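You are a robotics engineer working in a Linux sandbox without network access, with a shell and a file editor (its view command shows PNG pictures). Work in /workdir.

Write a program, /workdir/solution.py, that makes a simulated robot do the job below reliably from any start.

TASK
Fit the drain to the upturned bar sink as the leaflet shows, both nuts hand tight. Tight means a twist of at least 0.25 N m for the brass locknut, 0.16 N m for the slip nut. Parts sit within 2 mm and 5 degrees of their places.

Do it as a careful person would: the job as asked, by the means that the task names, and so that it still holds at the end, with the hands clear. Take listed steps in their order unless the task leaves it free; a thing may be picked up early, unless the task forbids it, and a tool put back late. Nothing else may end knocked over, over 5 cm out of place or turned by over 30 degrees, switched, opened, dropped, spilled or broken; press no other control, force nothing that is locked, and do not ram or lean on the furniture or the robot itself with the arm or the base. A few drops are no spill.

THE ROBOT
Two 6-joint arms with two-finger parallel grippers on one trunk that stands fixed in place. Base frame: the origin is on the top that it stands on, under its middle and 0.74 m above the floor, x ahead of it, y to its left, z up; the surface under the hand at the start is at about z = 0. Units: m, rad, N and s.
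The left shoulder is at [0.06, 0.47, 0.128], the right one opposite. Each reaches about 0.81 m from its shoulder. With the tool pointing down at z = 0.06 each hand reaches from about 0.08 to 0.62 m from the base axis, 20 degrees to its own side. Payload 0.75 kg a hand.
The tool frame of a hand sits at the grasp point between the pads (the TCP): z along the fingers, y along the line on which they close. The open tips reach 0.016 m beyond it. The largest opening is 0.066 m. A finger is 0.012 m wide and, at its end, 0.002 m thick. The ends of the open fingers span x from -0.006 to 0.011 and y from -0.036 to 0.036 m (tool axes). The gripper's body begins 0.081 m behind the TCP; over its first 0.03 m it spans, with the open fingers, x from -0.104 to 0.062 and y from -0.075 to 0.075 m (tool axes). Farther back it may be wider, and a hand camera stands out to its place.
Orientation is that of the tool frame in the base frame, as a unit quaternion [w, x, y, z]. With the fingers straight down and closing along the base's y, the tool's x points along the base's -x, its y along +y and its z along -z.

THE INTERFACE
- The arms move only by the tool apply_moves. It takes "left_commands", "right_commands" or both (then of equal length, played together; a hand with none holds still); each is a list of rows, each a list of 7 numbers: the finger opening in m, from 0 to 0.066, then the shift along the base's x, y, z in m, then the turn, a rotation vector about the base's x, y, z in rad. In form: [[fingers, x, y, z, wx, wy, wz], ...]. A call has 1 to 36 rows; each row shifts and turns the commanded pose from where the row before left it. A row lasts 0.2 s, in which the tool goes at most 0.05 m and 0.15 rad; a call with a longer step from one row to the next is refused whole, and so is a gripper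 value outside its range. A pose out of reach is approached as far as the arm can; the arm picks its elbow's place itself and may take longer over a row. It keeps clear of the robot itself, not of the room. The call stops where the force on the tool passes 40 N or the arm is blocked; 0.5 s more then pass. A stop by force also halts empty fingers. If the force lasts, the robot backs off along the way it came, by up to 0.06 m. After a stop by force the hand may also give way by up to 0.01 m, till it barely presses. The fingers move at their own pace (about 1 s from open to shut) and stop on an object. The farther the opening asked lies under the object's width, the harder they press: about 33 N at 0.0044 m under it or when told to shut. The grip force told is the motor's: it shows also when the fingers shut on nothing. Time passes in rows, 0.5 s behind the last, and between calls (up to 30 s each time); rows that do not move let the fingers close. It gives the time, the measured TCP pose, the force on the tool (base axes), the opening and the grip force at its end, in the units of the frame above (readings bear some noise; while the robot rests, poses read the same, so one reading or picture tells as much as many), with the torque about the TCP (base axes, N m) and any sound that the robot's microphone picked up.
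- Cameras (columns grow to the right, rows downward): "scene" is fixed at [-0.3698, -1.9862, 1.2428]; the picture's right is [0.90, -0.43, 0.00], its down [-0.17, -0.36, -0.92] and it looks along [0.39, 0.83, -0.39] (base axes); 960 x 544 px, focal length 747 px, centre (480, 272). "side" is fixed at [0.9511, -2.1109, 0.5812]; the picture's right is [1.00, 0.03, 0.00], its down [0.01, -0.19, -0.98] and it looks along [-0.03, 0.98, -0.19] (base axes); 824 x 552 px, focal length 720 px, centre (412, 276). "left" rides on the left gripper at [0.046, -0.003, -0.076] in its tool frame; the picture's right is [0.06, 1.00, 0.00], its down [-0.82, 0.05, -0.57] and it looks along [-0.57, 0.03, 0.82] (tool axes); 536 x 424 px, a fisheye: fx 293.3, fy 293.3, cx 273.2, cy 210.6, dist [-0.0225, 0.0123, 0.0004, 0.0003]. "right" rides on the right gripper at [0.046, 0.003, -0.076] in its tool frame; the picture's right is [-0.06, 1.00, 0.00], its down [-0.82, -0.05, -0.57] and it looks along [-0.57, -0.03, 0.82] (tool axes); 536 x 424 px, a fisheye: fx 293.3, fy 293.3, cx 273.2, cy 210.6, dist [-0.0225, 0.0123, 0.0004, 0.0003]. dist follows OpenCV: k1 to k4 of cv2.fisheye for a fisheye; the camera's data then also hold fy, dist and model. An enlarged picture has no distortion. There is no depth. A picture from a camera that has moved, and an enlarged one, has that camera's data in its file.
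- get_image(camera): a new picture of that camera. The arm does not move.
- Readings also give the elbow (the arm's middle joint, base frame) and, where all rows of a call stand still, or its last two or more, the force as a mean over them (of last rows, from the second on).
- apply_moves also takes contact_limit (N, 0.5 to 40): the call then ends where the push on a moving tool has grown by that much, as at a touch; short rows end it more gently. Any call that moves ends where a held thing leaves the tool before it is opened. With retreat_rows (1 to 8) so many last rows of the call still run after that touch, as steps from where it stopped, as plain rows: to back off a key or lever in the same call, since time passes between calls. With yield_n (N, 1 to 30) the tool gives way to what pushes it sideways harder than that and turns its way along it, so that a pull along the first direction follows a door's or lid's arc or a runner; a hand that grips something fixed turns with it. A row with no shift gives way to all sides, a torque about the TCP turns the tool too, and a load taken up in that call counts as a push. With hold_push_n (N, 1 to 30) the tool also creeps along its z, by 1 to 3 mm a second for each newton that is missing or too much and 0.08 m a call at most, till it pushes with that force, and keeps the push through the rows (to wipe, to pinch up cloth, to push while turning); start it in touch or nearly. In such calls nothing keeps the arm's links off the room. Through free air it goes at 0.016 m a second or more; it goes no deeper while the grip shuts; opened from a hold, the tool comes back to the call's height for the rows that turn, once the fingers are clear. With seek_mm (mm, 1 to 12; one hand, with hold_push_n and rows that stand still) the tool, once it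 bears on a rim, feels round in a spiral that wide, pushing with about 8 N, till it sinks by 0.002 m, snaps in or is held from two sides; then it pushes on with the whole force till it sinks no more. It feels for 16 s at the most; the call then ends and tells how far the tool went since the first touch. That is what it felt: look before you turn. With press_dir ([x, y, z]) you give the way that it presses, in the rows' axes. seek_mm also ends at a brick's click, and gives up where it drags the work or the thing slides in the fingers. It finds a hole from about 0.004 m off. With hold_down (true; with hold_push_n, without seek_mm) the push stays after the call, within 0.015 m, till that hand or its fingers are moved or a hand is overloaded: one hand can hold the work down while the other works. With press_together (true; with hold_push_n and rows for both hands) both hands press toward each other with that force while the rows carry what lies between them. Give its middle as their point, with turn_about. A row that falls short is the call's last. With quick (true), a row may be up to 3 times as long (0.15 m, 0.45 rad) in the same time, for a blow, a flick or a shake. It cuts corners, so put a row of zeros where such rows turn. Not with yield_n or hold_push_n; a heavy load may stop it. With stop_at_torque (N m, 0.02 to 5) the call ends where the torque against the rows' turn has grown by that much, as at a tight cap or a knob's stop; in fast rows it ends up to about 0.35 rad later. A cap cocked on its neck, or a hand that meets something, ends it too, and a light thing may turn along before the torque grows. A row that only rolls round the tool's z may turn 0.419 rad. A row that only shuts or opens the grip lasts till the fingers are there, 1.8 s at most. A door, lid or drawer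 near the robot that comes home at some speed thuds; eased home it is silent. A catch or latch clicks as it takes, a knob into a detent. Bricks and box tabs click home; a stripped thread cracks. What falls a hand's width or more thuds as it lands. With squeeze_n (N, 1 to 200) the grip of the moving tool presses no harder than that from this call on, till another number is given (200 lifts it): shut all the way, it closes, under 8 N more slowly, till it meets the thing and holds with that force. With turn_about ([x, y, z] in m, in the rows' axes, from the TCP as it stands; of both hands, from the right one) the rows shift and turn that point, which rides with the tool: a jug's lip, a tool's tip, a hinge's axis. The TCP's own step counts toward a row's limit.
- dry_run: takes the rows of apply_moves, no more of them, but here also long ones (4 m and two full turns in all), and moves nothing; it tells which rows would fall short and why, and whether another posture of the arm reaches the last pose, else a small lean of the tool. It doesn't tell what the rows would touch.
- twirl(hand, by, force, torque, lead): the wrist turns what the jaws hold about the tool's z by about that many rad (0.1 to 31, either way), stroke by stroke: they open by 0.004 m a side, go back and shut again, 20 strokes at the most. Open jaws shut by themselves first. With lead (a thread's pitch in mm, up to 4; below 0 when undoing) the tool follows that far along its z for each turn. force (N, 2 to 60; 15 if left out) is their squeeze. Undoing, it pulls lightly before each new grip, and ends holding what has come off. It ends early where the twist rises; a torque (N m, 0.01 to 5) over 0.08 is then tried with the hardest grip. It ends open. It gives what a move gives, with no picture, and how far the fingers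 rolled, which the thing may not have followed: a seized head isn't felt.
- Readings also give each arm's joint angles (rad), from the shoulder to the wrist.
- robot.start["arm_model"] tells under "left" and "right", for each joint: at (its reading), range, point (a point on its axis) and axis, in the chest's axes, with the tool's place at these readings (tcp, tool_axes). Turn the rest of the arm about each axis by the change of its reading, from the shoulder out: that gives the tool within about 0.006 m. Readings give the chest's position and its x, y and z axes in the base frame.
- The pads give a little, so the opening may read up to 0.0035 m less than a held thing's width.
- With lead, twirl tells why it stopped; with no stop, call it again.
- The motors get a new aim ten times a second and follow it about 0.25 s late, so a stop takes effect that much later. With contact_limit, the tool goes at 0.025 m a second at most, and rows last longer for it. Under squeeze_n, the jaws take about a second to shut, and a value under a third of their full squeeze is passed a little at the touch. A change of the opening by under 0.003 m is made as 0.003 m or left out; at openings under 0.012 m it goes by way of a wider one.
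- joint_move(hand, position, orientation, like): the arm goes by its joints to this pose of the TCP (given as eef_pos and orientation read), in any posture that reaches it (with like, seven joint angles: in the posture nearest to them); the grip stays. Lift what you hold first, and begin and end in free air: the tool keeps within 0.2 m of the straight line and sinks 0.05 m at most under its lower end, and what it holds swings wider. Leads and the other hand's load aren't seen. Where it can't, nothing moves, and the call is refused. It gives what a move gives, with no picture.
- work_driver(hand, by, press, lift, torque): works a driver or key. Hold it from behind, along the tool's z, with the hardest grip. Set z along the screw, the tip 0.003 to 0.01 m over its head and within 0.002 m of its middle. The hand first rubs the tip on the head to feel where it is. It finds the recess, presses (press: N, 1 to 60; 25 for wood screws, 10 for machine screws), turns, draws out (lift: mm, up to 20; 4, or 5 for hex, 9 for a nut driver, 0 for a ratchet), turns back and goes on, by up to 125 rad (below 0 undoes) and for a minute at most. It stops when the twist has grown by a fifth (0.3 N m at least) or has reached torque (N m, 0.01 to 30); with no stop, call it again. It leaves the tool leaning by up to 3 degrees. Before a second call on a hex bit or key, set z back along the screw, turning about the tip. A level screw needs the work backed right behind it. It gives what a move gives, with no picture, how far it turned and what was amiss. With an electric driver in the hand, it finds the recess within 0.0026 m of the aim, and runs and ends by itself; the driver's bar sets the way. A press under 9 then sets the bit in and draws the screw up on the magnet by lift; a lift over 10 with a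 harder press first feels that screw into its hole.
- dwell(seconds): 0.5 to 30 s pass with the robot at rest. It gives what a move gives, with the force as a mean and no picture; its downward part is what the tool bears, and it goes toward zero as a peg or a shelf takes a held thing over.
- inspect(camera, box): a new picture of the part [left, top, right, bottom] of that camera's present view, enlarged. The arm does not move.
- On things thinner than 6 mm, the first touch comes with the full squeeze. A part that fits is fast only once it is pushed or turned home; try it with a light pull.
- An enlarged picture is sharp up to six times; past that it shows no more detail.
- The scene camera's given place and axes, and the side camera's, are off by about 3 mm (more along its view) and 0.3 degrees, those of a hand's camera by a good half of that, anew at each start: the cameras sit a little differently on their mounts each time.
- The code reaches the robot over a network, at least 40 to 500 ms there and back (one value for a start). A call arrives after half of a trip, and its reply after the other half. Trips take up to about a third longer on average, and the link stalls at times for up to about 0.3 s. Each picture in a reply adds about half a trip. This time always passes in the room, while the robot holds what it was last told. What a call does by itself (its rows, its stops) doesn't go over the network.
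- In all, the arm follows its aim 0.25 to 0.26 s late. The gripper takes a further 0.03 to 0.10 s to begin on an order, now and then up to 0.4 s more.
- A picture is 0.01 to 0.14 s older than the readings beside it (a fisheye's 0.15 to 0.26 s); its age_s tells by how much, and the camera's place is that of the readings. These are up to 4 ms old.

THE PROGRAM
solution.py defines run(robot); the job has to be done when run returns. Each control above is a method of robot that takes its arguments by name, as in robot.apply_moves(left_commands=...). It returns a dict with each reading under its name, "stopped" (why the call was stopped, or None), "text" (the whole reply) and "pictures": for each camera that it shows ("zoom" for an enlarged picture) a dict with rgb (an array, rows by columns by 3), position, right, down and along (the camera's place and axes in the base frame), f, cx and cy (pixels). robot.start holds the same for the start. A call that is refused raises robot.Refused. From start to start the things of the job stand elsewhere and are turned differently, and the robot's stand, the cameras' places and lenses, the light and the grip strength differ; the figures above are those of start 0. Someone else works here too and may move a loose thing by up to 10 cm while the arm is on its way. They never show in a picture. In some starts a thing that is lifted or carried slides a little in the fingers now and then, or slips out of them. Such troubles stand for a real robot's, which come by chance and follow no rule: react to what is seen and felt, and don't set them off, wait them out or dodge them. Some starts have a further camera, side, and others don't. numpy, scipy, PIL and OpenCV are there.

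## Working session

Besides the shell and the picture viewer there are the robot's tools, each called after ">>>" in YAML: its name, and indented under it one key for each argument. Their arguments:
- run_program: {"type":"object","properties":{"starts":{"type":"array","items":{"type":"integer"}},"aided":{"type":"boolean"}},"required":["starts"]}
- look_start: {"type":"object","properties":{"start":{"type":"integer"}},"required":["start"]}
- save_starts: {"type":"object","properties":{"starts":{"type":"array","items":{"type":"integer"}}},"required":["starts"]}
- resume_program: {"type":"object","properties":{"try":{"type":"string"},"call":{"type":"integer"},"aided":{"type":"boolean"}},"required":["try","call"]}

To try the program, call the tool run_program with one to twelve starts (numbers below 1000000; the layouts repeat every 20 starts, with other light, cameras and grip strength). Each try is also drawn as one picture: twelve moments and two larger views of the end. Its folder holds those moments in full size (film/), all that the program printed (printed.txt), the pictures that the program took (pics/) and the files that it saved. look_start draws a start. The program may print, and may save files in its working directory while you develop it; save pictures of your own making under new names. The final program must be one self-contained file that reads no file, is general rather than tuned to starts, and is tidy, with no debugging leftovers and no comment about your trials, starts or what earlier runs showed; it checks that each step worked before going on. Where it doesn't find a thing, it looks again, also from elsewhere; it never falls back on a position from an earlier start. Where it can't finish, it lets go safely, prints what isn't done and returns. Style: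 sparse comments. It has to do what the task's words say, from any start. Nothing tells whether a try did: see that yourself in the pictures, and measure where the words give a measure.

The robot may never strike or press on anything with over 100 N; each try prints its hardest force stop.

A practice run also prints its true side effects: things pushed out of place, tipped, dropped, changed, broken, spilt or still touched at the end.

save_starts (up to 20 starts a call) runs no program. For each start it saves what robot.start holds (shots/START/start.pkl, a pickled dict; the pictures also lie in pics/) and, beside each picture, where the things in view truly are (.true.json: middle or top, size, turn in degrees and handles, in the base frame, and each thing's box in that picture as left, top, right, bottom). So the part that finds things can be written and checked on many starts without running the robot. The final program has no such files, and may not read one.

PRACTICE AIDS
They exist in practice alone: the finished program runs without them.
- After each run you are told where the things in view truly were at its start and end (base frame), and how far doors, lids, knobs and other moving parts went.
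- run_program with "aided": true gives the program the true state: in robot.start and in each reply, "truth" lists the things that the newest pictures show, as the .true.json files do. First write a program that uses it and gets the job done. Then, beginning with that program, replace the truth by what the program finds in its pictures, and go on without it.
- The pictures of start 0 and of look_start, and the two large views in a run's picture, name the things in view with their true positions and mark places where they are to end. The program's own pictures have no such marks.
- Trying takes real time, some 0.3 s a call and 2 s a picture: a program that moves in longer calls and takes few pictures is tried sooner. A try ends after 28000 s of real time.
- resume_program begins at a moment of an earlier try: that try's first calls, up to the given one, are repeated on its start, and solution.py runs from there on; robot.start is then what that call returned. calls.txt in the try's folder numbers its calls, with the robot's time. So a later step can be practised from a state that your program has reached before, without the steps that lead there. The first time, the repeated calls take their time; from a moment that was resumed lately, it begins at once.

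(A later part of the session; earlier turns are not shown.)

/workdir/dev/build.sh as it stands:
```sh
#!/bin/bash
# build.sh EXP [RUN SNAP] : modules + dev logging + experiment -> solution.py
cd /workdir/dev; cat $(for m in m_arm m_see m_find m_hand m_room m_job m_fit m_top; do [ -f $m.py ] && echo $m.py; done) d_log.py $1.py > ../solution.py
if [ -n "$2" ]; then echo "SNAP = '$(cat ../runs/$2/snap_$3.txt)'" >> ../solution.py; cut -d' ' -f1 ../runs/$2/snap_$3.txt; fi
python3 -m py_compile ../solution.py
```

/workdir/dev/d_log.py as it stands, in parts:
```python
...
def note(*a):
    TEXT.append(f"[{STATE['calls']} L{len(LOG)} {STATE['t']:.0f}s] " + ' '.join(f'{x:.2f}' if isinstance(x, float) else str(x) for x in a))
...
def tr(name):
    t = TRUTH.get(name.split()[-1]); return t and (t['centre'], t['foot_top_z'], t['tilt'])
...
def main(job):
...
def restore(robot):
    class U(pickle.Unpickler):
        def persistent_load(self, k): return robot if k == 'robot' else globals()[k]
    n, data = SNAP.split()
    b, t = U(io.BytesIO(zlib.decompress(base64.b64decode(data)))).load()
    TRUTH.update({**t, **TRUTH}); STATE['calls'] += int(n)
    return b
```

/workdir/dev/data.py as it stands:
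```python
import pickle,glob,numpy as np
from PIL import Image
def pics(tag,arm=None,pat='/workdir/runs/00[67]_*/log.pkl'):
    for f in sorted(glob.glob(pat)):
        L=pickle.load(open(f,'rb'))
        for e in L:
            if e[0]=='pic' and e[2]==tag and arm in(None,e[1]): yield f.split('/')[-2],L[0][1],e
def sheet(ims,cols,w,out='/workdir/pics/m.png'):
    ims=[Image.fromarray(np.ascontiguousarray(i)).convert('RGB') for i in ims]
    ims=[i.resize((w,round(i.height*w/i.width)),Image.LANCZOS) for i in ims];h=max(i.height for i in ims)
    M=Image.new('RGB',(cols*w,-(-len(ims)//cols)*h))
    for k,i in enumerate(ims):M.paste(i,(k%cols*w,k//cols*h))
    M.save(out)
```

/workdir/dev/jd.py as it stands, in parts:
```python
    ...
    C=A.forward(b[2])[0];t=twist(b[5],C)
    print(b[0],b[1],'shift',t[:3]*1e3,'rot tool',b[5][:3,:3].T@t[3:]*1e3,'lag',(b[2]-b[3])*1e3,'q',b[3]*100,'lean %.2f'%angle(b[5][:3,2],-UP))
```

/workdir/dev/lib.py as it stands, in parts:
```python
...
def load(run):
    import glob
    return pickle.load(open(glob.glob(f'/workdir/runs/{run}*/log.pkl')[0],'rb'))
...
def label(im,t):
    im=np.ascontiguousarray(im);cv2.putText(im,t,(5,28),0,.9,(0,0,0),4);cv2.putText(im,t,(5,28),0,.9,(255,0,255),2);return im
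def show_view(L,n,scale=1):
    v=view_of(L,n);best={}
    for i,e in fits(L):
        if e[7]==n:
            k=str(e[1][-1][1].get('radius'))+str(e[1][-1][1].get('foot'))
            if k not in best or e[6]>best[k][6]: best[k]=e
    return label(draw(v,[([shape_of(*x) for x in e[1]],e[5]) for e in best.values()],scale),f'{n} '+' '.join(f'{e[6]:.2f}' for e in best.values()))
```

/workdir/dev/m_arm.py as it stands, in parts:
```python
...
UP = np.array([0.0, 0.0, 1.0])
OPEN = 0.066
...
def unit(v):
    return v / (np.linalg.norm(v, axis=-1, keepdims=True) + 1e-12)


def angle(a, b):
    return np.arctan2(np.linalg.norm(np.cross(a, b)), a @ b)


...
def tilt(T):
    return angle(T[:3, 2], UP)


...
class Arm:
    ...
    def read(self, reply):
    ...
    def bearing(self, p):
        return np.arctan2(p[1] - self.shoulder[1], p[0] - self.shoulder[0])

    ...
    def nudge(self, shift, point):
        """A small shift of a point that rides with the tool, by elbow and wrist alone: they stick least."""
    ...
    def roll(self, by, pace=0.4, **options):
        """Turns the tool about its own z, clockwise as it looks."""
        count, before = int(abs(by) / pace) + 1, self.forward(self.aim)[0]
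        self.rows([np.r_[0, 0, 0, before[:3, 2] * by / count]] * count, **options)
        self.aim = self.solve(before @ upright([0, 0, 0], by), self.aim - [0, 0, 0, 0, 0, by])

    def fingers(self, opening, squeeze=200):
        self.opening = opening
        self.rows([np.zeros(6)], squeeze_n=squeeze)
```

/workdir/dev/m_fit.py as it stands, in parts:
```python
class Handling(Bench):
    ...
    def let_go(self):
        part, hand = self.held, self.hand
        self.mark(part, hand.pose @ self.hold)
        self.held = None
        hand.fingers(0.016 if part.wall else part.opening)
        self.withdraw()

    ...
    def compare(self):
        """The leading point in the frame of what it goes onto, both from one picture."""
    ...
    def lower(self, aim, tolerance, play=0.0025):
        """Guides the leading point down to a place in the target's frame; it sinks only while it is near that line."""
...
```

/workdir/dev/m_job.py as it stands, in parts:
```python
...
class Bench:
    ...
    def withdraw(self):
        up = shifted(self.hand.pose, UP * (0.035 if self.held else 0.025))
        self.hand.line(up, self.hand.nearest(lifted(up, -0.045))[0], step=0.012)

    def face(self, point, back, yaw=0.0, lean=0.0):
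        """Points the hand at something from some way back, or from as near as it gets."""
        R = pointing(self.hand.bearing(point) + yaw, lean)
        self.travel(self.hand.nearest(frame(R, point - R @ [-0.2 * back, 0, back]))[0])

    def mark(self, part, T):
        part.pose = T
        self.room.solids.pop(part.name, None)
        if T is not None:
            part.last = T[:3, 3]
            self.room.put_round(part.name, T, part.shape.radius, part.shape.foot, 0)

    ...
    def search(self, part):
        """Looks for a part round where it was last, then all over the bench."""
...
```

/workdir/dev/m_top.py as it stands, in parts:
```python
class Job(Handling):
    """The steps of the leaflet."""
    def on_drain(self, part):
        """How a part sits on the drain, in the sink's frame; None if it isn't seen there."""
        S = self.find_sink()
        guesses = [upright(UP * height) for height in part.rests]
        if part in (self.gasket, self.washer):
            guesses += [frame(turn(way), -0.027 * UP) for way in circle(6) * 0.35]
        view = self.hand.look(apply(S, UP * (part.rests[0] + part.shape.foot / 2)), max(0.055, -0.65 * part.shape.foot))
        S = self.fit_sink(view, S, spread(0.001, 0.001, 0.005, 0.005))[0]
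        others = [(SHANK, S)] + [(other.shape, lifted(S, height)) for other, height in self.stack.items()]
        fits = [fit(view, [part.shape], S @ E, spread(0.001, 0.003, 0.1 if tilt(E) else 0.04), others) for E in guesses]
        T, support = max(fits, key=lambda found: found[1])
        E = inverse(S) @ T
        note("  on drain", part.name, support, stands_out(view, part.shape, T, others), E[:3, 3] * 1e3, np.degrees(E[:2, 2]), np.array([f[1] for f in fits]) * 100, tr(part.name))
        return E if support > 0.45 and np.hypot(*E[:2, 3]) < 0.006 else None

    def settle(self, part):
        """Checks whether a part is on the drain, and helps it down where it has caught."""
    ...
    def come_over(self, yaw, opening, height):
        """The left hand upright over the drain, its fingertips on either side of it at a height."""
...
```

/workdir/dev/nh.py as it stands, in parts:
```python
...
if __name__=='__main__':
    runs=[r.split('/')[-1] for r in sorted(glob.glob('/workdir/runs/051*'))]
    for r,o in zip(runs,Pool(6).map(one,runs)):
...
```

>>> resume_program:
  try: "051_start7"
  call: 43
  aided: true

```text
start 7: the program ran to its end; ended at 176 s after 84 calls; force stops 0; side effects: none; picture: runs/053_start7/film.png
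truly, at the start (base frame, m): drain gasket middle [0.212, -0.069, 0.023], turned -86.0 degrees; friction washer middle [0.218, -0.165, 0.022], turned -86.0 degrees; flanged tailpiece middle [0.388, -0.106, 0.058], turned -86.0 degrees; brass locknut middle [0.31, -0.062, 0.019], turned -86.0 degrees; slip nut middle [0.369, -0.212, 0.018], turned -27.0 degrees; upturned bar sink middle [0.302, 0.14, 0.076], turned -90.0 degrees; drain parts board middle [0.298, -0.111, 0.01], turned -86.0 degrees; sink drain leaflet middle [0.564, -0.183, 0.133], turned -86.0 degrees
truly, at the end (base frame, m): drain gasket middle [0.208, -0.069, 0.023], turned -89.0 degrees; friction washer middle [0.218, -0.165, 0.022], turned -86.0 degrees; flanged tailpiece middle [0.388, -0.106, 0.058], turned -86.0 degrees; brass locknut middle [0.31, -0.063, 0.019], turned -86.0 degrees; slip nut middle [0.369, -0.212, 0.018], turned -27.0 degrees; drain parts board middle [0.298, -0.111, 0.01], turned -86.0 degrees; upturned bar sink middle [0.302, 0.14, 0.076], turned -90.0 degrees; sink drain leaflet middle [0.564, -0.183, 0.133], turned -86.0 degrees
real 90 cpu 3 pictures 28
```

```bash
cd /workdir/dev; grep -v sight ../runs/053_start7/trace.txt | cut -c1-200
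```

```text
[54 L19 70s]   down [-1.  -1.6 -0.6] [ 0.3 -0.8  1.2]
[55 L22 70s]   off [ 0.  -0.   0.7] [-0.  -0.  -0.7]
[58 L28 73s]   held 0.12 [ 0.2 -1.6  5.7] [2.2 0.3] 58.10
[58 L28 73s] the gasket is not to be seen in the fingers {'name': 'drain gasket', 'centre': [0.21, -0.069, 0.023], 'size': [0.06, 0.06, 0.005], 'yaw': -87.0, 'tilt': 0, 'foot_top_z': [0.02, 0.025]}
[66 L40 89s] spot gasket 0.97 0.82 0.98 [212.5 -69.5  21.8] 0.74 err (array([ 2.5, -0.5, -2.8]), 0)
[79 L61 108s]   down [ 0.2 -0.4  1.2] [-3.  13.  -0.6]
[80 L64 108s]   off [ 1.1  1.4 -1.3] [1.3 1.3 1.3]
[83 L70 111s]   held 0.11 [-0.7 -1.8  8.1] [5.3 1.2] 56.10
[83 L70 111s] the gasket is not to be seen in the fingers {'name': 'drain gasket', 'centre': [0.208, -0.068, 0.023], 'size': [0.06, 0.06, 0.005], 'yaw': -89.0, 'tilt': 0, 'foot_top_z': [0.02, 0.025]}
[91 L82 126s] spot gasket 0.98 0.82 0.97 [212.8 -69.2  21.5] 0.70 err (array([ 2.8, -1.1, -3.1]), 0)
[105 L104 146s]   down [ 0.1 -1.3  4. ] [ 0.7 -4.1  1. ]
[106 L107 146s]   off [ 0.3  1.2 -3.8] [1.2 0.4 3.8]
[109 L112 148s]   held 0.77 [2.9 0.3 6.6] [1.4 0.2] 59.20
[111 L116 151s]   held 0.77 [2.8 0.3 8.1] [1.7 0.2] 59.20
[111 L116 151s] 0.06 {'name': 'drain gasket', 'centre': [0.208, -0.069, 0.05], 'size': [0.06, 0.06, 0.005], 'yaw': -89.0, 'tilt': 0, 'foot_top_z': [0.047, 0.053]}
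[113 L120 154s]   held 0.78 [2.8 0.3 8.8] [1.6 0.2] 59.20
[113 L120 154s] 0.06 {'name': 'drain gasket', 'centre': [0.208, -0.069, 0.051], 'size': [0.06, 0.06, 0.005], 'yaw': -89.0, 'tilt': 0, 'foot_top_z': [0.048, 0.053]}
[115 L124 157s]   held 0.78 [2.9 0.3 8.8] [1.4 0.1] 59.40
[115 L124 157s] 0.06 {'name': 'drain gasket', 'centre': [0.208, -0.069, 0.052], 'size': [0.06, 0.06, 0.005], 'yaw': -89.0, 'tilt': 0, 'foot_top_z': [0.049, 0.054]}
[117 L128 160s]   held 0.76 [2.9 0.3 8.8] [1.4 0.1] 59.40
[117 L128 160s] 0.06 {'name': 'drain gasket', 'centre': [0.208, -0.07, 0.053], 'size': [0.06, 0.06, 0.005], 'yaw': -89.0, 'tilt': 0, 'foot_top_z': [0.05, 0.055]}
[125 L140 175s] spot gasket 0.98 0.81 0.98 [210.2 -69.1  22. ] 0.74 err (array([ 2.2, -0.1, -2.6]), 0)
```

```bash
cd /workdir/dev; cat > gh.py <<'E'
from lib import *
import re,glob
for r in sorted(glob.glob('/workdir/runs/0'+sys.argv[1]+'*/trace.txt')):
    T=open(r).read().split('\n');k=[i for i,l in enumerate(T) if 'SNAP gask_down' in l]
    if not k: continue
    L=pickle.load(open(r.replace('trace.txt','log.pkl'),'rb'));n=int(re.search(r' L(\d+)',T[k[0]])[1])
    v=[e for e in L[:n] if e[0]=='view'][-1];tool=v[2]
    F=[e for e in L[:n] if e[0]=='fit'][-2:]
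    off=(F[0][5][:3,3]-F[1][5][:3,3]);y=unit(tool[:3,1]*[1,1,0]);x=np.cross(UP,y)
    after=[l for l in T[k[0]:] if 'on drain' in l][:1]
    out=''
    if after:
        m=int(re.search(r' L(\d+)',after[0])[1]);G=max([e for e in L[n:m] if e[0]=='fit' and e[1][0][1].get('radius')==.03 and len(e[1])==1],key=lambda e:e[6])[5]
        out='low side (fwd, toward centre) %.0f %.0f z %.0f'%(np.degrees(G[:3,2]@x),np.degrees(G[:3,2]@y),G[2,3]*1e3-151)
    tt=[e[5]['gasket'] for e in L[n:] if e[0]=='view' and 'gasket' in e[5]][:2]
    print(r.split('/')[3],'off fwd %.1f side %.1f z %.1f'%(off@x*1e3,off@y*1e3,off[2]*1e3),'lean %.2f'%angle(tool[:3,2],-UP),'true',(np.array(v[5]['gasket']['centre'])-v[5]['sink']['centre'])*1e3,v[5]['gasket']['tilt'],out,[(t['centre'],t['tilt']) for t in tt][-1:])
E
python3 gh.py '[3-5]'
```

```text
039_start0 off fwd -0.0 side 0.2 z 6.1 lean 0.39 true [ 0. -1. 79.] 1 low side (fwd, toward centre) -0 0 z -43 [([0.352, 0.04, 0.108], 0)]
039_start4 off fwd 0.4 side 0.4 z 12.0 lean 0.08 true [-1.  0. 85.] 1 low side (fwd, toward centre) 1 -0 z -44 [([0.252, 0.039, 0.108], 0)]
039_start8 off fwd 0.4 side -0.1 z 13.3 lean 0.19 true [-1.  1. 86.] 1 low side (fwd, toward centre) 15 -15 z -28 [([0.251, 0.091, 0.122], 23)]
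051_start1 off fwd -0.4 side -0.2 z 13.4 lean 0.29 true [ 0. -1. 87.] 1 low side (fwd, toward centre) -6 -22 z -27 [([0.203, 0.09, 0.122], 23)]
051_start2 off fwd -0.5 side -0.6 z 11.0 lean 0.29 true [ 1. -1. 85.] 1 low side (fwd, toward centre) 5 -14 z -30 [([0.202, 0.09, 0.12], 14)]
051_start3 off fwd -0.2 side -0.2 z 15.2 lean 0.20 true [-1.  0. 88.] 0 low side (fwd, toward centre) 0 -0 z -42 [([0.302, 0.14, 0.108], 0)]
051_start5 off fwd 0.7 side 0.1 z 8.3 lean 0.46 true [ 0.  1. 81.] 2 low side (fwd, toward centre) -1 0 z -42 [([0.202, 0.139, 0.108], 0)]
051_start6 off fwd 0.2 side 0.2 z 11.6 lean 0.04 true [-1.  0. 86.] 2 low side (fwd, toward centre) 14 4 z -28 [([0.301, 0.14, 0.122], 23)]
051_start7 off fwd 0.8 side -0.1 z 10.5 lean 0.01 true [-1.  0. 85.] 0 low side (fwd, toward centre) 3 -0 z -43 [([0.303, 0.14, 0.108], 0)]
```

```bash
cd /workdir/dev; cat e26.py e27.py e28.py | cut -c1-200; grep -A16 "def unhang" bak/*.py | cut -c1-170 | head -40; for r in 040 041 042 043 044; do echo == $r; grep -E "ring|on drain|\(\[" ../runs/${r}_*/trace.txt | cut -c1-130 | head -14; done
```

```text
TIP, OPENING, OFF = -0.25, 0.016, 0.0
def job(robot):
    b = restore(robot); hand, part = b.hand, b.gasket
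    side = unit(hand.pose[:3, 1] * [1, 1, 0]); yaw = np.arctan2(-side[0], side[1])
    R = turn(np.cross(UP, side) * TIP) @ b.target[:3, :3]
    hand.line(grip(frame(R, apply(b.target, UP * 0.028) - R @ part.lead), b.hold, yaw), step=0.004)
    b.compare()
    tips = apply(hand.pose, grid((-2.3, 8.3), [0], [16]))[:, 2].min() - apply(hand.pose, b.lead())[2]
    at = b.lower(UP * (0.003 - tips) + b.target[:3, :3].T @ side * OFF, 0.0008)
    b.held = None
    hand.fingers(OPENING); hand.look(apply(b.target, -0.02 * UP), 0.06)
    print(TIP, OPENING, at * 1e3, tr('gasket'))
    b.withdraw(); E = b.on_drain(part); print(E[:3, 3] * 1e3, np.degrees(E[:2, 2]), side)
run = main(job)


def job(robot):
    b = restore(robot); hand, part = b.hand, b.gasket
    E = b.on_drain(part)
    low, facing = b.sink[:3, :3] @ E[:3, 2], b.left.bearing(b.sink[:3, 3])
    b.come_over(facing + (np.arctan2(low[1], low[0]) - facing) % np.pi - np.pi / 2, OPEN)
    hand = b.hand
    low = unit(E[:3, 2] * [1, 1, 0])
    at = b.lower(low * 0.0094 - 0.012 * UP, 0.0008)
    print(at * 1e3, hand.force, tr('gasket'))
    for r, z in ((0.0094, -0.016), (0.0094, -0.019), (0.007, -0.0205), (0.004, -0.022), (0.003, -0.025)):
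        at = b.nudge(low * r + z * UP - at)
        print(at * 1e3, hand.force, tr('gasket'))
    b.withdraw(); E = b.on_drain(part); print(E[:3, 3] * 1e3, np.degrees(E[:2, 2]), tr('gasket'))
run = main(job)


def job(robot):
    b = restore(robot); hand, part = b.hand, b.gasket
    for k in range(3):
        E = b.on_drain(part); print('E', E[:3, 3] * 1e3, np.degrees(E[:2, 2]), tr('gasket'), tr('sink'))
        if tilt(E) < 0.1: break
        low, facing = b.sink[:3, :3] @ E[:3, 2], b.left.bearing(b.sink[:3, 3])
        b.come_over(facing + (np.arctan2(low[1], low[0]) - facing) % np.pi - np.pi / 2, 0.058)
        hand = b.hand
        low = unit(E[:3, 2] * [1, 1, 0])
        at = b.lower(low * 0.005 - 0.010 * UP, 0.0007)
        print(at * 1e3, low, hand.force, tr('gasket'))
        for r, z in ((0.005, -0.015), (0.005, -0.019), (0.005, -0.022), (0.005, -0.025), (0.002, -.025), (0, -0.025), (0, -0.03), (0, -0.035)):
            by = low * r - at; by[2] = np.clip(z - at[2], -0.005, 0)
            at = b.nudge(by)
            print(at * 1e3, hand.force, tr('gasket'))
        hand.fingers(OPEN)
        b.withdraw()
run = main(job)
bak/m_top.py:    def unhang(self, E):
bak/m_top.py-        """Presses on the high side of a ring that has caught on the shank's ledge, and draws it to the middle."""
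bak/m_top.py-        low = unit(E[:3, 2] * [1, 1, 0])
bak/m_top.py-        way, facing = self.sink[:3, :3] @ low, self.left.bearing(self.sink[:3, 3])
bak/m_top.py-        self.come_over(facing + (np.arctan2(way[1], way[0]) - facing) % np.pi - np.pi / 2, 0.058, -0.003)
bak/m_top.py-        at = self.lower(0.005 * low - 0.01 * UP, 0.0007)
bak/m_top.py-        for aside, height in ((5, -15), (5, -19), (5, -22), (5, -25), (2, -25), (0, -25), (0, -30), (0, -35)):
bak/m_top.py-            off = (aside * low + height * UP) / 1000 - at
bak/m_top.py-            at = self.nudge(np.r_[off[:2], np.clip(off[2], -0.005, 0)])
bak/m_top.py-        self.hand.fingers(OPEN)
bak/m_top.py-        self.withdraw()
bak/m_top.py-
bak/m_top.py-    def see_nut(self, part):
bak/m_top.py-        """Sights the drain, and how far down a nut has come on it."""
bak/m_top.py-        view = self.hand.look(apply(self.target, UP * (self.stack[part] - 0.01)), 0.075)
bak/m_top.py-        S, support = self.fit_sink(view, self.target, spread(0.002, 0.0015, 0.012, 0.015))
bak/m_top.py-        others = [(SHANK, S)] + [(other.shape, lifted(S, height)) for other, height in self.stack.items() if other is not part]
== 040
[87 L45 117s]   on drain gasket 0.72 [  2.6   0.7 -27.5] [21.2  9.4] ([0.253, 0.091, 0.122], [0.107, 0.137], 24)
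== 041
[86 L17 0s]   on drain gasket 0.78 [ -1.5   0.3 -27.8] [-20.6   6.5] ([0.251, 0.091, 0.122], [0.103, 0.141], 23)
[139 L138 166s]   on drain gasket 0.45 [ -4.7  -0.6 -23.5] [-25.9   5.3] ([0.246, 0.092, 0.141], [0.113, 0.169], 38)
== 042
[86 L17 0s]   on drain gasket 0.77 [ -1.4   0.3 -27.8] [-20.7   6.5] ([0.251, 0.091, 0.122], [0.103, 0.141], 23)
[116 L87 148s]   on drain gasket 0.68 [  0.4   0.3 -27.9] [ 7.8 13.4] ([0.252, 0.09, 0.122], [0.107, 0.136], 16)
== 043
[86 L17 0s]   on drain gasket 0.77 [ -1.4   0.3 -27.8] [-20.7   6.5] ([0.251, 0.091, 0.122], [0.103, 0.141], 23)
[122 L99 154s]   on drain gasket 0.76 [ -2.1   0.3 -28. ] [-21.2   8.2] ([0.249, 0.091, 0.122], [0.103, 0.141], 24)
[154 L173 187s]   on drain gasket 0.87 [ -0.9   1.3 -28.2] [-6.2 20.6] ([0.249, 0.092, 0.122], [0.106, 0.138], 22)
== 044
[86 L17 0s]   on drain gasket 0.79 [ -1.4   0.3 -27.8] [-20.7   6.5] ([0.251, 0.091, 0.122], [0.103, 0.141], 23)
[123 L100 156s]   on drain gasket 0.79 [  0.2  -1.2 -42.4] [0.4 1.7] ([0.252, 0.089, 0.108], [0.105, 0.11], 0)
```

```bash
cd /workdir/dev; cat > g2.py <<'E'


def unhang(self, E):
    low = unit((E[:3, 2] + E[:3, 3] / 0.05) * [1, 1, 0])
    way, facing = self.sink[:3, :3] @ low, self.left.bearing(self.sink[:3, 3])
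    self.come_over(facing + (np.arctan2(way[1], way[0]) - facing) % np.pi - np.pi / 2, OPEN, -0.02)
    at = self.lower(-0.043 * UP, 0.001)
    note("    ring", tr("gasket"))
    for aside, height in ((-6.5, -43), (-6.5, -37), (-6.5, -31)):
        at = self.nudge((aside * low + height * UP) / 1000 - at)
        note("    ring", at @ low * 1e3, tr("gasket"))
    self.nudge(-at * [1, 1, 0])
    self.withdraw()
Job.unhang = unhang
def job(robot):
    b = restore(robot); part = b.gasket
    b.let_go(); b.mark(part, None)
    for k in range(4):
        b.settle(part)
        if part in b.stack: break
    print(k, tr('gasket'))
run = main(job)
E
./build.sh g2 051_start6 gask_down
```

```text
75
```

>>> resume_program:
  try: "051_start6"
  call: 75
  aided: true

```text
start 6: the program ran to its end; ended at 171 s after 96 calls; force stops 0; side effects: none; picture: runs/054_start6/film.png
truly, at the start (base frame, m): drain gasket middle [0.219, -0.072, 0.023], turned -90.0 degrees; friction washer middle [0.219, -0.168, 0.022], turned -90.0 degrees; flanged tailpiece middle [0.392, -0.12, 0.058], turned -90.0 degrees; brass locknut middle [0.322, -0.048, 0.019], turned 104.0 degrees; slip nut middle [0.31, -0.194, 0.022], turned -109.0 degrees; upturned bar sink middle [0.302, 0.14, 0.076], turned -90.0 degrees; drain parts board middle [0.302, -0.12, 0.01], turned -90.0 degrees; sink drain leaflet middle [0.561, -0.127, 0.133], turned -86.0 degrees
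truly, at the end (base frame, m): drain gasket middle [0.3, 0.14, 0.108], turned -51.0 degrees; friction washer middle [0.219, -0.168, 0.022], turned -90.0 degrees; flanged tailpiece middle [0.392, -0.12, 0.058], turned -90.0 degrees; brass locknut middle [0.322, -0.048, 0.019], turned 104.0 degrees; slip nut middle [0.31, -0.194, 0.022], turned -109.0 degrees; upturned bar sink middle [0.3, 0.141, 0.076], turned -90.0 degrees; drain parts board middle [0.302, -0.12, 0.01], turned -90.0 degrees; sink drain leaflet middle [0.561, -0.127, 0.133], turned -86.0 degrees
3 ([0.3, 0.14, 0.108], [0.105, 0.11], 0)
real 82 cpu 5 pictures 52
```

```bash
cd /workdir/dev; sed 's/H \[.*F/F/; s/\[[0-9. ]*\] (/(/' ../runs/054_*/trace.txt | cut -c1-150 | head -70
```

```text
[79 L8 91s] sink 0.57 [295.3 140.4 152. ] [-0.6 -0.1 -0.3]
[80 L19 91s]   on drain gasket 0.83 1.00 [ -0.4   0.5 -28.3] [-2.4  9.3] ([0.301, 0.14, 0.122], [0.103, 0.142], 24)
[84 L27 96s] sink 0.76 [296.9 138.8 150.7] [-0.5  0.2 -0.3]
[86 L31 98s]   rel [-0.8  0.  15.4] [ 0.  -0.2]  0.74 F [ 0.  -0.7  3. ]
[88 L35 101s]   rel [ -0.7   1.5 -19.5] [ 0.  -0.3]  0.73 F [-0.2 -0.6  2.9]
[89 L38 101s]   rel [ -0.7   1.5 -19.6] [-0.  -0.3]  0.74 F [-0.2 -0.6  2.9]
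[91 L42 102s]   rel [  0.1  -0.5 -26.3] [ 0.3 -1.1]  0.73 F [ 0.1 -1.4  3.9]
[93 L46 104s]   rel [ -0.    0.7 -33.5] [ 0.5 -1.2]  0.76 F [ 0.9 -1.2  3.3]
[95 L50 106s]   rel [ -0.    0.6 -40.4] [ 0.6 -1.4]  0.72 F [ 1.  -1.4  3.3]
[97 L54 107s]   rel [  0.3   0.2 -40.6] [ 0.6 -1.5]  0.71 F [ 1.6 -1.   2.8]
[99 L58 108s]   rel [ -0.1  -0.3 -42.3] [ 0.5 -1.8]  0.70 F [ 2.1 -3.3 13.3]
[99 L58 108s]     ring ([0.301, 0.14, 0.122], [0.103, 0.142], 24)
[101 L62 110s]   rel [  1.1  -2.8 -41.7] [ 0.9 -2.8]  0.72 F [-2.   3.5 16.3]
[101 L62 110s]     ring -2.98 ([0.301, 0.14, 0.122], [0.102, 0.141], 24)
[103 L66 112s]   rel [  1.6  -4.3 -41.2] [ 0.8 -3. ]  0.70 F [-4.8  9.3  0.8]
[103 L66 112s]     ring -4.62 ([0.301, 0.14, 0.122], [0.103, 0.141], 24)
[105 L70 114s]   rel [ -0.1  -5.5 -33.6] [ 0.2 -3.2]  0.73 F [-8.9 13.5 -5.3]
[105 L70 114s]     ring -5.24 ([0.302, 0.138, 0.122], [0.109, 0.134], 18)
[107 L74 115s]   rel [  1.3  -4.6 -30.1] [ 0.8 -2.5]  0.71 F [-3.4  5.  -2.5]
[110 L81 118s] sink 0.75 [297.6 137.7 150.8] [-0.4  0.2 -0.3]
[111 L92 118s]   on drain gasket 0.88 1.00 [ -0.4   0.7 -29.1] [-14.6   3.1] ([0.302, 0.138, 0.121], [0.108, 0.135], 18)
[115 L100 124s] sink 0.69 [296.3 139.8 151.2] [ 0.1 -0.1 -0.2]
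[117 L104 126s]   rel [-1.4 -0.3 13.3] [-0.1  0.2]  0.64 F [ 6.5 -7.9  2.3]
[119 L108 129s]   rel [  0.3   2.1 -16.1] [ 0.2 -0.7]  0.64 F [-0.4 -0.9  3.6]
[120 L111 129s]   rel [  0.3   2.1 -16.2] [ 0.1 -0.7]  0.63 F [-0.4 -0.9  3.6]
[122 L115 131s]   rel [  0.5   0.  -23.5] [ 0.3 -1.3]  0.65 F [ 1.9 -1.1  3.1]
[124 L119 133s]   rel [ -0.6  -0.4 -30.6] [ 0.3 -1.7]  0.64 F [-0.3 -0.6  2.5]
[126 L123 135s]   rel [ -0.5   0.9 -35.6] [ 0.4 -1.6]  0.62 F [-1.  -0.3  3.2]
[128 L127 136s]   rel [ -0.3   0.6 -42.6] [ 0.8 -2.1]  0.62 F [ 2.4 -4.1 10.9]
[128 L127 136s]     ring ([0.302, 0.138, 0.121], [0.108, 0.135], 18)
[130 L131 138s]   rel [  2.4  -1.3 -41.7] [ 1.9 -2.9]  0.61 F [-2.9  2.7  8.8]
[130 L131 138s]     ring -2.68 ([0.302, 0.138, 0.121], [0.108, 0.135], 18)
[132 L135 140s]   rel [  5.   -1.5 -40.9] [ 2.6 -2.5]  0.63 F [-10.7   8.3  -3.7]
[132 L135 140s]     ring -5.20 ([0.302, 0.138, 0.122], [0.108, 0.135], 17)
[134 L139 142s]   rel [  4.3  -3.2 -33.5] [ 2.3 -1.9]  0.65 F [-11.4   6.8 -10.3]
[134 L139 142s]     ring -4.99 ([0.303, 0.139, 0.12], [0.109, 0.131], 13)
[136 L143 143s]   rel [  4.   -0.1 -31.9] [ 1.7 -0.9]  0.65 F [-5.2  3.8 -3.5]
[139 L150 146s] sink 0.72 [296.6 139.7 151.3] [ 0.1 -0.  -0.2]
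[140 L161 146s]   on drain gasket 0.69 1.00 [  0.5  -0.6 -30.3] [11.4 -8.6] ([0.303, 0.139, 0.12], [0.108, 0.132], 15)
[144 L169 150s] sink 0.67 [297.  140.1 151. ] [ 0.2 -0.2 -0.2]
[146 L173 152s]   rel [-1.2 -0.3 18.3] [ 0.5 -0.8]  0.68 F [1.7 0.4 2.8]
[148 L177 155s]   rel [  0.7   1.4 -19.7] [ 0.  -0.1]  0.69 F [0.1 0.  2.8]
[149 L180 155s]   rel [  1.4   1.8 -19.6] [0.2 0.1]  0.68 F [0.1 0.  2.8]
[151 L184 157s]   rel [ -0.3  -0.1 -27.7] [-0.2 -0.5]  0.70 F [ 0.6 -1.8  2.9]
[153 L188 158s]   rel [  0.1   0.5 -33.2] [ 0.2 -0.5]  0.65 F [ 1.2 -1.5  3. ]
[155 L192 160s]   rel [ -0.4   0.1 -39.3] [ 0.2 -1. ]  0.68 F [ 1.1 -2.2  3.6]
[157 L196 162s]   rel [  0.5   0.1 -42. ] [ 0.6 -1.1]  0.68 F [ 1.  -2.6  3.1]
[157 L196 162s]     ring ([0.303, 0.139, 0.12], [0.108, 0.132], 15)
[159 L200 163s]   rel [ -3.4   3.6 -43.5] [-0.4 -0.2]  0.70 F [ 2.  -0.3  4.2]
[159 L200 163s]     ring -4.89 ([0.302, 0.139, 0.108], [0.105, 0.11], 0)
[161 L204 165s]   rel [ -3.5   3.8 -38.7] [-1.4  0.4]  0.69 F [-1.   3.5 -5.6]
[161 L204 165s]     ring -5.12 ([0.3, 0.14, 0.11], [0.105, 0.115], 5)
[163 L208 167s]   rel [ -3.4   3.8 -33.4] [-1.9  0.8]  0.70 F [ 1.1  2.3 -6.4]
[163 L208 167s]     ring -5.06 ([0.3, 0.141, 0.112], [0.105, 0.12], 9)
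[165 L212 168s]   rel [ -1.6  -0.1 -29.6] [-1.5 -0. ]  0.72 F [-1.6  3.4  1. ]
[168 L219 171s] sink 0.72 [294.5 141.8 151.2] [ 0.2 -0.3 -0.2]
[169 L230 171s]   on drain gasket 0.72 1.00 [ -0.6  -1.2 -42.3] [-1.2 -5.3] ([0.3, 0.14, 0.108], [0.105, 0.11], 0)
[169 L230 171s] SNAP gask_on 169
```

```bash
cd /workdir/dev; cat > g2.py <<'E'


def unhang(self, E):
    hand = self.left
    self.come_over(hand.bearing(self.sink[:3, 3]), 0.052, -0.003)
    for k, height in enumerate((-0.01, -0.018, -0.022, -0.026, -0.03, -0.034, -0.037)):
        at = self.lower(height * UP, 0.001)
        note("    ring", tr("gasket"))
        hand.roll(hand.q[5] - 2.5 * (-1) ** k)
    self.compare(); note("    ring", tr("gasket"))
    self.withdraw()
Job.unhang = unhang
def job(robot):
    b = restore(robot); part = b.gasket
    b.let_go(); b.mark(part, None)
    for k in range(3):
        try: b.settle(part)
        except Failed as e: note('FAILED', e); b.withdraw()
        if part in b.stack: break
    print(k, tr('gasket'))
run = main(job)
E
./build.sh g2 051_start6 gask_down
```

```text
75
```

>>> resume_program:
  try: "051_start6"
  call: 75
  aided: true

```text
start 6: the program ran to its end; ended at 197 s after 131 calls; force stops 0; side effects: none; picture: runs/055_start6/film.png
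truly, at the start (base frame, m): drain gasket middle [0.219, -0.072, 0.023], turned -90.0 degrees; friction washer middle [0.219, -0.168, 0.022], turned -90.0 degrees; flanged tailpiece middle [0.392, -0.12, 0.058], turned -90.0 degrees; brass locknut middle [0.322, -0.048, 0.019], turned 104.0 degrees; slip nut middle [0.31, -0.194, 0.022], turned -109.0 degrees; upturned bar sink middle [0.302, 0.14, 0.076], turned -90.0 degrees; drain parts board middle [0.302, -0.12, 0.01], turned -90.0 degrees; sink drain leaflet middle [0.561, -0.127, 0.133], turned -86.0 degrees
truly, at the end (base frame, m): drain gasket middle [0.304, 0.159, 0.108], turned -74.0 degrees; friction washer middle [0.219, -0.168, 0.022], turned -90.0 degrees; flanged tailpiece middle [0.392, -0.12, 0.058], turned -90.0 degrees; brass locknut middle [0.322, -0.048, 0.019], turned 104.0 degrees; slip nut middle [0.31, -0.194, 0.022], turned -109.0 degrees; upturned bar sink middle [0.303, 0.16, 0.076], turned -90.0 degrees; drain parts board middle [0.302, -0.12, 0.01], turned -90.0 degrees; sink drain leaflet middle [0.561, -0.127, 0.133], turned -86.0 degrees
2 ([0.304, 0.159, 0.108], [0.105, 0.11], 0)
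real 112 cpu 6 pictures 68
```

```bash
cd /workdir/dev; sed 's/H \[.*F/F/; s/\[[0-9. ]*\] (/(/' ../runs/055_*/trace.txt | cut -c1-150 | head -70
```

```text
[79 L8 91s] sink 0.64 [295.4 139.4 151.5] [ 0.3  0.1 -0.2]
[80 L19 91s]   on drain gasket 0.82 1.00 [  0.    0.6 -28.7] [-1.   7.5] ([0.301, 0.14, 0.122], [0.103, 0.142], 24)
[84 L27 94s] sink 0.67 [295.4 139.5 151. ] [ 0.1  0.  -0.3]
[86 L31 96s]   rel [ 0.1 -0.2 14.3] [ 0.2 -0.3]  0.65 F [-0.6 -0.3  3.9]
[88 L35 98s]   rel [ 0.4 -0.6 -3.2] [-0.   0.1]  0.64 F [ 0.1 -0.9  3.5]
[89 L38 98s]   rel [ 0.4 -0.6 -3.3] [-0.   0.2]  0.63 F [ 0.1 -0.9  3.5]
[91 L42 100s]   rel [-0.1  1.2 -9.3] [-0.2  0.4]  0.63 F [ 0.2 -0.5  2.4]
[93 L46 101s]   rel [ -0.2  -0.4 -10.8] [-0.2 -0.1]  0.64 F [ 1.2 -1.4  3.3]
[93 L46 101s]     ring ([0.301, 0.14, 0.122], [0.103, 0.142], 24)
[95 L50 103s]   rel [  0.    0.8 -12.9] [0.4 1.7]  0.62 F [-1.1  2.9  1.1]
[97 L54 105s]   rel [  0.6  -0.6 -13.3] [0.5 1.3]  0.58 F [0.3 1.7 2.4]
[99 L58 106s]   rel [  0.9  -1.5 -16.6] [0.6 0.9]  0.59 F [ 1.6 -0.2  3.5]
[101 L62 108s]   rel [  0.2   0.1 -19.5] [0.5 1.2]  0.58 F [ 0.8 -0.1  2.7]
[101 L62 108s]     ring ([0.298, 0.14, 0.129], [0.122, 0.135], 6)
[103 L66 111s]   rel [ 11.5   3.8 -18.5] [0.9 1.6]  0.70 F [ 8.  -1.1  4.4]
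[105 L70 113s]   rel [  3.6   1.  -18.5] [-1.2  1.1]  0.67 F [4.4 1.2 3.7]
[107 L74 114s]   rel [  2.2   0.8 -19. ] [-1.7  0.9]  0.70 F [ 8.8 -1.9  5.4]
[109 L78 115s]   rel [  1.4   0.4 -19.4] [-2.2  0.6]  0.69 F [ 7.8 -0.7  9.2]
[111 L82 117s]   rel [ -2.2  -1.7 -21. ] [-3.1 -0.2]  0.70 F [3.6 1.4 3.9]
[113 L86 118s]   rel [ -5.   -1.2 -23.5] [-2.9  0.2]  0.69 F [ 1.9 -1.3  5.4]
[115 L90 120s]   rel [ -4.4  -1.4 -24.2] [-2.5  0.5]  0.70 F [-1.1  0.7  4. ]
[117 L94 121s]   rel [ -2.7  -1.9 -24.5] [-1.7  0.7]  0.68 F [-2.3 -2.   3.8]
[119 L98 122s]   rel [ -1.7  -2.1 -24.8] [-1.2  0.8]  0.68 F [-4.  -1.1  1.3]
[121 L102 124s]   rel [ -1.5  -2.  -24.9] [-0.9  1.1]  0.69 F [-3.1 -6.7  2.2]
[123 L106 125s]   rel [ -1.3  -1.7 -24.9] [-0.6  1.3]  0.69 F [-5.7 -3.8 -1.2]
[125 L110 126s]   rel [ -1.3  -1.7 -24.7] [-0.2  1.7]  0.67 F [-5.2 -7.8  1.9]
[127 L114 128s]   rel [ -0.4  -2.2 -25. ] [0.4 2.2]  0.70 F [-2.2 -7.7  2.4]
[129 L118 129s]   rel [ -0.   -2.2 -24.9] [0.7 3. ]  0.68 F [-3.2 -7.7  1.5]
[131 L122 130s]   rel [  0.   -2.1 -24.8] [0.7 3.1]  0.67 F [ -2.8 -10.7   4. ]
[133 L126 132s]   rel [  0.1  -1.9 -24.7] [0.7 3.7]  0.67 F [-3.5 -7.8  1.6]
[135 L130 133s]   rel [ -0.5  -1.6 -24.4] [0.6 4.6]  0.68 F [-2.7 -5.8  1.1]
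[137 L134 134s]   rel [ -0.6  -1.4 -24.4] [0.6 4.7]  0.67 F [-3.2 -7.9  0.8]
[139 L138 135s]   rel [ -0.6  -1.3 -24.4] [0.6 4.8]  0.66 F [ -2.  -12.3   4.1]
[141 L142 136s]   rel [ -0.5  -1.6 -24.3] [1.  5.6]  0.69 F [-2.  -7.4  2.9]
[143 L146 138s]   rel [ -0.5  -1.4 -24.4] [1.  5.6]  0.67 F [ -1.6 -12.2   4.9]
[143 L146 138s] FAILED the left hand does not get down to its place
[146 L154 140s] sink 0.68 [299.5 161.1 151. ] [-0.5 -0.  -0.6]
[147 L165 140s]   on drain gasket 0.74 0.98 [  0.3  -2.1 -30.8] [ 21.6 -25.7] ([0.303, 0.16, 0.121], [0.108, 0.134], 15)
[151 L173 148s] sink 0.69 [296.8 159.1 150.8] [ 0.1  0.  -0.7]
[153 L177 150s]   rel [-0.4 -0.2 16.5] [ 0.7 -0.5]  0.69 F [0.9 0.9 4.3]
[155 L181 152s]   rel [-1.1  0.6 -3. ] [ 0.  -0.1]  0.66 F [ 0.  -1.2  3.1]
[156 L184 152s]   rel [-1.1  0.6 -3.1] [-0.  -0.1]  0.66 F [ 0.  -1.2  3.1]
[158 L188 153s]   rel [ 0.4  0.3 -9. ] [ 0.2 -0.1]  0.65 F [ 0.6 -2.1  4.2]
[158 L188 153s]     ring ([0.303, 0.16, 0.121], [0.108, 0.134], 15)
[160 L192 156s]   rel [  2.1   1.2 -11.1] [0.8 1. ]  0.63 F [-2.1  4.1 -0.4]
[162 L196 157s]   rel [ -0.5  -2.3 -14.6] [0.3 0.3]  0.64 F [ 0.3 -2.   3.7]
[164 L200 158s]   rel [  0.    0.3 -17.2] [0.5 0.9]  0.63 F [ 1.2 -1.2  2.4]
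[164 L200 158s]     ring ([0.303, 0.16, 0.121], [0.108, 0.134], 15)
[166 L204 162s]   rel [  0.3   3.5 -19.8] [-0.3  1.2]  0.72 F [-2.9  4.7 -0.1]
[168 L208 163s]   rel [ -0.5   0.6 -19.8] [-0.5  0.4]  0.69 F [-2.2  2.2  0.9]
[170 L212 164s]   rel [ -0.3   0.  -19.9] [-0.4  0.3]  0.69 F [-2.9  3.7  0. ]
[172 L216 166s]   rel [  1.3  -2.  -20.6] [-0.  -0.3]  0.68 F [ 1.3 -2.1  2.6]
[174 L220 167s]   rel [ -1.3   0.5 -22.7] [-0.5  0.6]  0.69 F [ 1.6 -1.8  2.7]
[176 L224 168s]   rel [ -0.1  -0.6 -23. ] [-0.3 -0. ]  0.69 F [ 0.5 -0.7  2.9]
[176 L224 168s]     ring ([0.302, 0.159, 0.108], [0.105, 0.11], 0)
[178 L228 171s]   rel [ -0.9   0.4 -28.3] [-0.2  0.9]  0.71 F [-1.2  2.3 -1.8]
[178 L228 171s]     ring ([0.302, 0.159, 0.108], [0.105, 0.11], 0)
[180 L232 175s]   rel [  0.7   1.3 -24.7] [-0.3  0.2]  0.65 F [-4.5  5.8 -1.2]
[182 L236 176s]   rel [ -0.3  -1.9 -26.5] [-0.3 -0.5]  0.69 F [ 1.2 -1.7  3.1]
[184 L240 178s]   rel [  0.5  -0.1 -30.4] [ 0.1 -0.3]  0.65 F [-0.4  0.8  0.8]
[184 L240 178s]     ring ([0.302, 0.159, 0.108], [0.105, 0.11], 0)
[186 L244 181s]   rel [ -1.    0.7 -35.2] [0.4 0.7]  0.70 F [-1.3  1.4 -2. ]
[188 L248 182s]   rel [ -0.9   0.5 -35. ] [0.4 0.7]  0.71 F [-2.9  3.3 -3.1]
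[190 L252 183s]   rel [  0.3  -0.5 -35. ] [0.8 0.4]  0.68 F [ 1.2 -1.5  0.9]
[190 L252 183s]     ring ([0.302, 0.159, 0.108], [0.105, 0.11], 0)
[192 L256 187s]   rel [  1.2   1.2 -32.9] [ 0.5 -0.1]  0.68 F [-5.   6.  -2.2]
[194 L260 188s]   rel [  0.7  -0.8 -34.1] [ 0.5 -0.7]  0.68 F [ 1.4 -1.1  2.4]
[196 L264 189s]   rel [  0.5  -0.8 -35.3] [ 0.5 -0.8]  0.68 F [0.  0.  2.8]
[198 L268 190s]   rel [ -0.4  -0.1 -37.5] [ 0.4 -0.7]  0.67 F [ 1.5 -1.1  3.4]
[198 L268 190s]     ring ([0.302, 0.159, 0.108], [0.105, 0.11], 0)
```

```bash
cd /workdir/dev; cat > gv.py <<'E'
from lib import *
import re
ims=[]
for run in sys.argv[1:]:
    L=load(run)
    for l in open(f'/workdir/runs/{run}/trace.txt'):
        if 'on drain gasket' in l and not l.strip().endswith(' 0)'):
            n=int(re.search(r' L(\d+)',l)[1]);n=max(i for i in range(n) if L[i][0]=='view')
            ims.append(label(show_view(L,n)[40:],str(L[n][5]['gasket']['tilt'])))
sheet(ims[:8],4,400)
E
python3 gv.py 055_start6 051_start6 051_start1
```

```text
(no output)
```

View /workdir/pics/m.png

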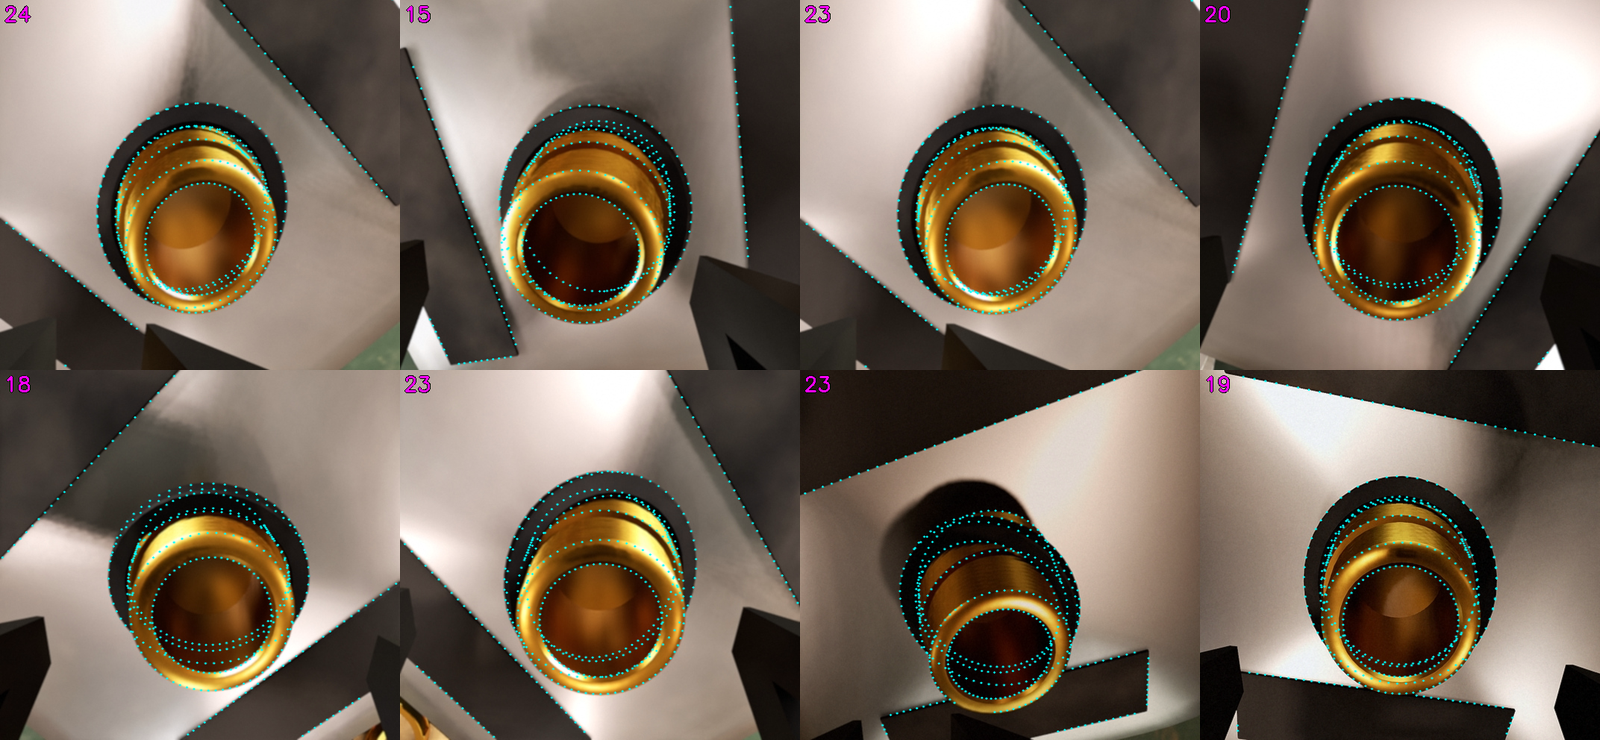

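```bash
cd /workdir/dev; cat > g2.py <<'E'


def unhang(self, E):
    hand = self.left
    way, facing = self.sink[:3, :3] @ E[:3, 2], self.left.bearing(self.sink[:3, 3])
    self.come_over(facing + (np.arctan2(way[1], way[0]) - facing) % np.pi - np.pi / 2, 0.05, -0.003)
    at = self.lower(-0.01 * UP, 0.0007)
    for _ in range(10):
        if at[2] < -0.036 or hand.force[2] > 16: break
        at = self.nudge(np.r_[-0.7 * at[:2], -0.004])
        note("    ring", tr("gasket"))
    hand.fingers(OPEN)
    self.withdraw()
def job(robot):
    b = restore(robot); part = b.gasket
    b.let_go(); b.mark(part, None); b.on_drain(part)
    for k in range(3):
        for yaw, lean in ((0.9, .7), (-0.9, .7), (0, .45), (0, .7))[3 * (k > 0):]:
            b.hand.fingers(OPEN); b.face(b.sink[:3, 3], 0.11, yaw, lean); E = b.on_drain(part)
        if tilt(E) < .1: break
        try: unhang(b, E)
        except Failed as e: note('FAILED', e); b.withdraw()
    print(k, tr('gasket'))
run = main(job)
E
./build.sh g2 051_start6 gask_down
```

```text
75
```

>>> resume_program:
  try: "051_start6"
  call: 75
  aided: true

```text
start 6: the program ran to its end; ended at 143 s after 61 calls; force stops 0; side effects: none; picture: runs/056_start6/film.png
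truly, at the start (base frame, m): drain gasket middle [0.219, -0.072, 0.023], turned -90.0 degrees; friction washer middle [0.219, -0.168, 0.022], turned -90.0 degrees; flanged tailpiece middle [0.392, -0.12, 0.058], turned -90.0 degrees; brass locknut middle [0.322, -0.048, 0.019], turned 104.0 degrees; slip nut middle [0.31, -0.194, 0.022], turned -109.0 degrees; upturned bar sink middle [0.302, 0.14, 0.076], turned -90.0 degrees; drain parts board middle [0.302, -0.12, 0.01], turned -90.0 degrees; sink drain leaflet middle [0.561, -0.127, 0.133], turned -86.0 degrees
truly, at the end (base frame, m): drain gasket middle [0.302, 0.139, 0.108], turned -62.0 degrees; friction washer middle [0.219, -0.168, 0.022], turned -90.0 degrees; flanged tailpiece middle [0.392, -0.12, 0.058], turned -90.0 degrees; brass locknut middle [0.322, -0.048, 0.019], turned 104.0 degrees; slip nut middle [0.31, -0.194, 0.022], turned -109.0 degrees; upturned bar sink middle [0.302, 0.14, 0.076], turned -90.0 degrees; drain parts board middle [0.302, -0.12, 0.01], turned -90.0 degrees
1 ([0.302, 0.139, 0.108], [0.105, 0.11], 0)
real 56 cpu 4 pictures 32
```

```bash
cd /workdir/dev; sed 's/H \[.*F/F/; s/\[[0-9. ]*\] (/(/' ../runs/056_*/trace.txt | grep -v "] sink" | cut -c1-150 | head -70; python3 gv.py 056_start6
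```

```text
[80 L19 91s]   on drain gasket 0.85 1.00 [ -0.1   0.6 -28.8] [-0.8  7.4] ([0.301, 0.14, 0.122], [0.103, 0.142], 24)
[85 L38 96s]   on drain gasket 0.72 0.70 [ -0.5   0.6 -27.2] [-22.9   3. ] ([0.301, 0.14, 0.122], [0.103, 0.142], 24)
[90 L57 104s]   on drain gasket 0.54 0.86 [ -2.6  -0.9 -26.7] [-23.3   2.6] ([0.301, 0.14, 0.122], [0.103, 0.142], 24)
[95 L76 109s]   on drain gasket 0.66 0.76 [ -0.6  -1.5 -28.9] [-22.8   3.4] ([0.301, 0.14, 0.122], [0.103, 0.142], 24)
[100 L95 112s]   on drain gasket 0.77 0.79 [ -0.4  -1.6 -27.9] [-22.6   2.7] ([0.301, 0.14, 0.122], [0.103, 0.142], 24)
[106 L107 120s]   rel [-0.3  1.5 11.5] [-0.   0.5]  0.64 F [ 0.2 -1.2  3.9]
[108 L111 122s]   rel [-0.9  0.7 -4.1] [-0.  -0.2]  0.64 F [0.7 0.4 3.2]
[109 L114 122s]   rel [-0.9  0.7 -4.2] [-0.  -0.2]  0.64 F [0.7 0.4 3.2]
[111 L118 123s]   rel [ 0.  -0.4 -8.6] [ 0.3 -0.4]  0.62 F [ 1.  -1.4  4. ]
[113 L122 124s]   rel [ -0.2  -0.  -10.6] [ 0.2 -0.3]  0.63 F [ 1.7 -1.1  2.9]
[115 L126 126s]   rel [  0.1   0.3 -16.5] [ 0.6 -0.5]  0.65 F [ 0.7 -0.7  0.7]
[115 L126 126s]     ring ([0.302, 0.14, 0.122], [0.107, 0.137], 17)
[117 L130 127s]   rel [ -0.1   0.  -18. ] [ 0.5 -0.6]  0.66 F [ 2.7 -1.9  4.4]
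[117 L130 127s]     ring ([0.302, 0.14, 0.122], [0.109, 0.134], 16)
[119 L134 129s]   rel [ -0.3   0.7 -23.9] [ 0.5 -0.8]  0.66 F [ 2.5 -2.7  4.7]
[119 L134 129s]     ring ([0.302, 0.14, 0.121], [0.107, 0.135], 17)
[121 L138 130s]   rel [ -0.2   0.  -27.6] [ 0.9 -1.1]  0.70 F [ 0.9 -1.7  2.7]
[121 L138 130s]     ring ([0.302, 0.139, 0.108], [0.105, 0.11], 0)
[123 L142 132s]   rel [ -0.2  -0.  -30.4] [ 1.  -1.3]  0.73 F [ 0.9 -1.8  3.1]
[123 L142 132s]     ring ([0.302, 0.139, 0.108], [0.105, 0.11], 0)
[125 L146 134s]   rel [ -0.4   0.2 -35.8] [ 1.1 -1.5]  0.69 F [ 1.1 -1.2  2.6]
[125 L146 134s]     ring ([0.302, 0.139, 0.108], [0.105, 0.11], 0)
[127 L150 135s]   rel [ -0.   -0.2 -37.9] [ 1.4 -1.8]  0.69 F [ 1.5 -4.2 11.5]
[127 L150 135s]     ring ([0.302, 0.139, 0.108], [0.105, 0.11], 0)
[134 L171 142s]   on drain gasket 0.56 0.90 [  0.9  -1.9 -41.3] [ 0.5 -0.8] ([0.302, 0.139, 0.108], [0.105, 0.11], 0)
```

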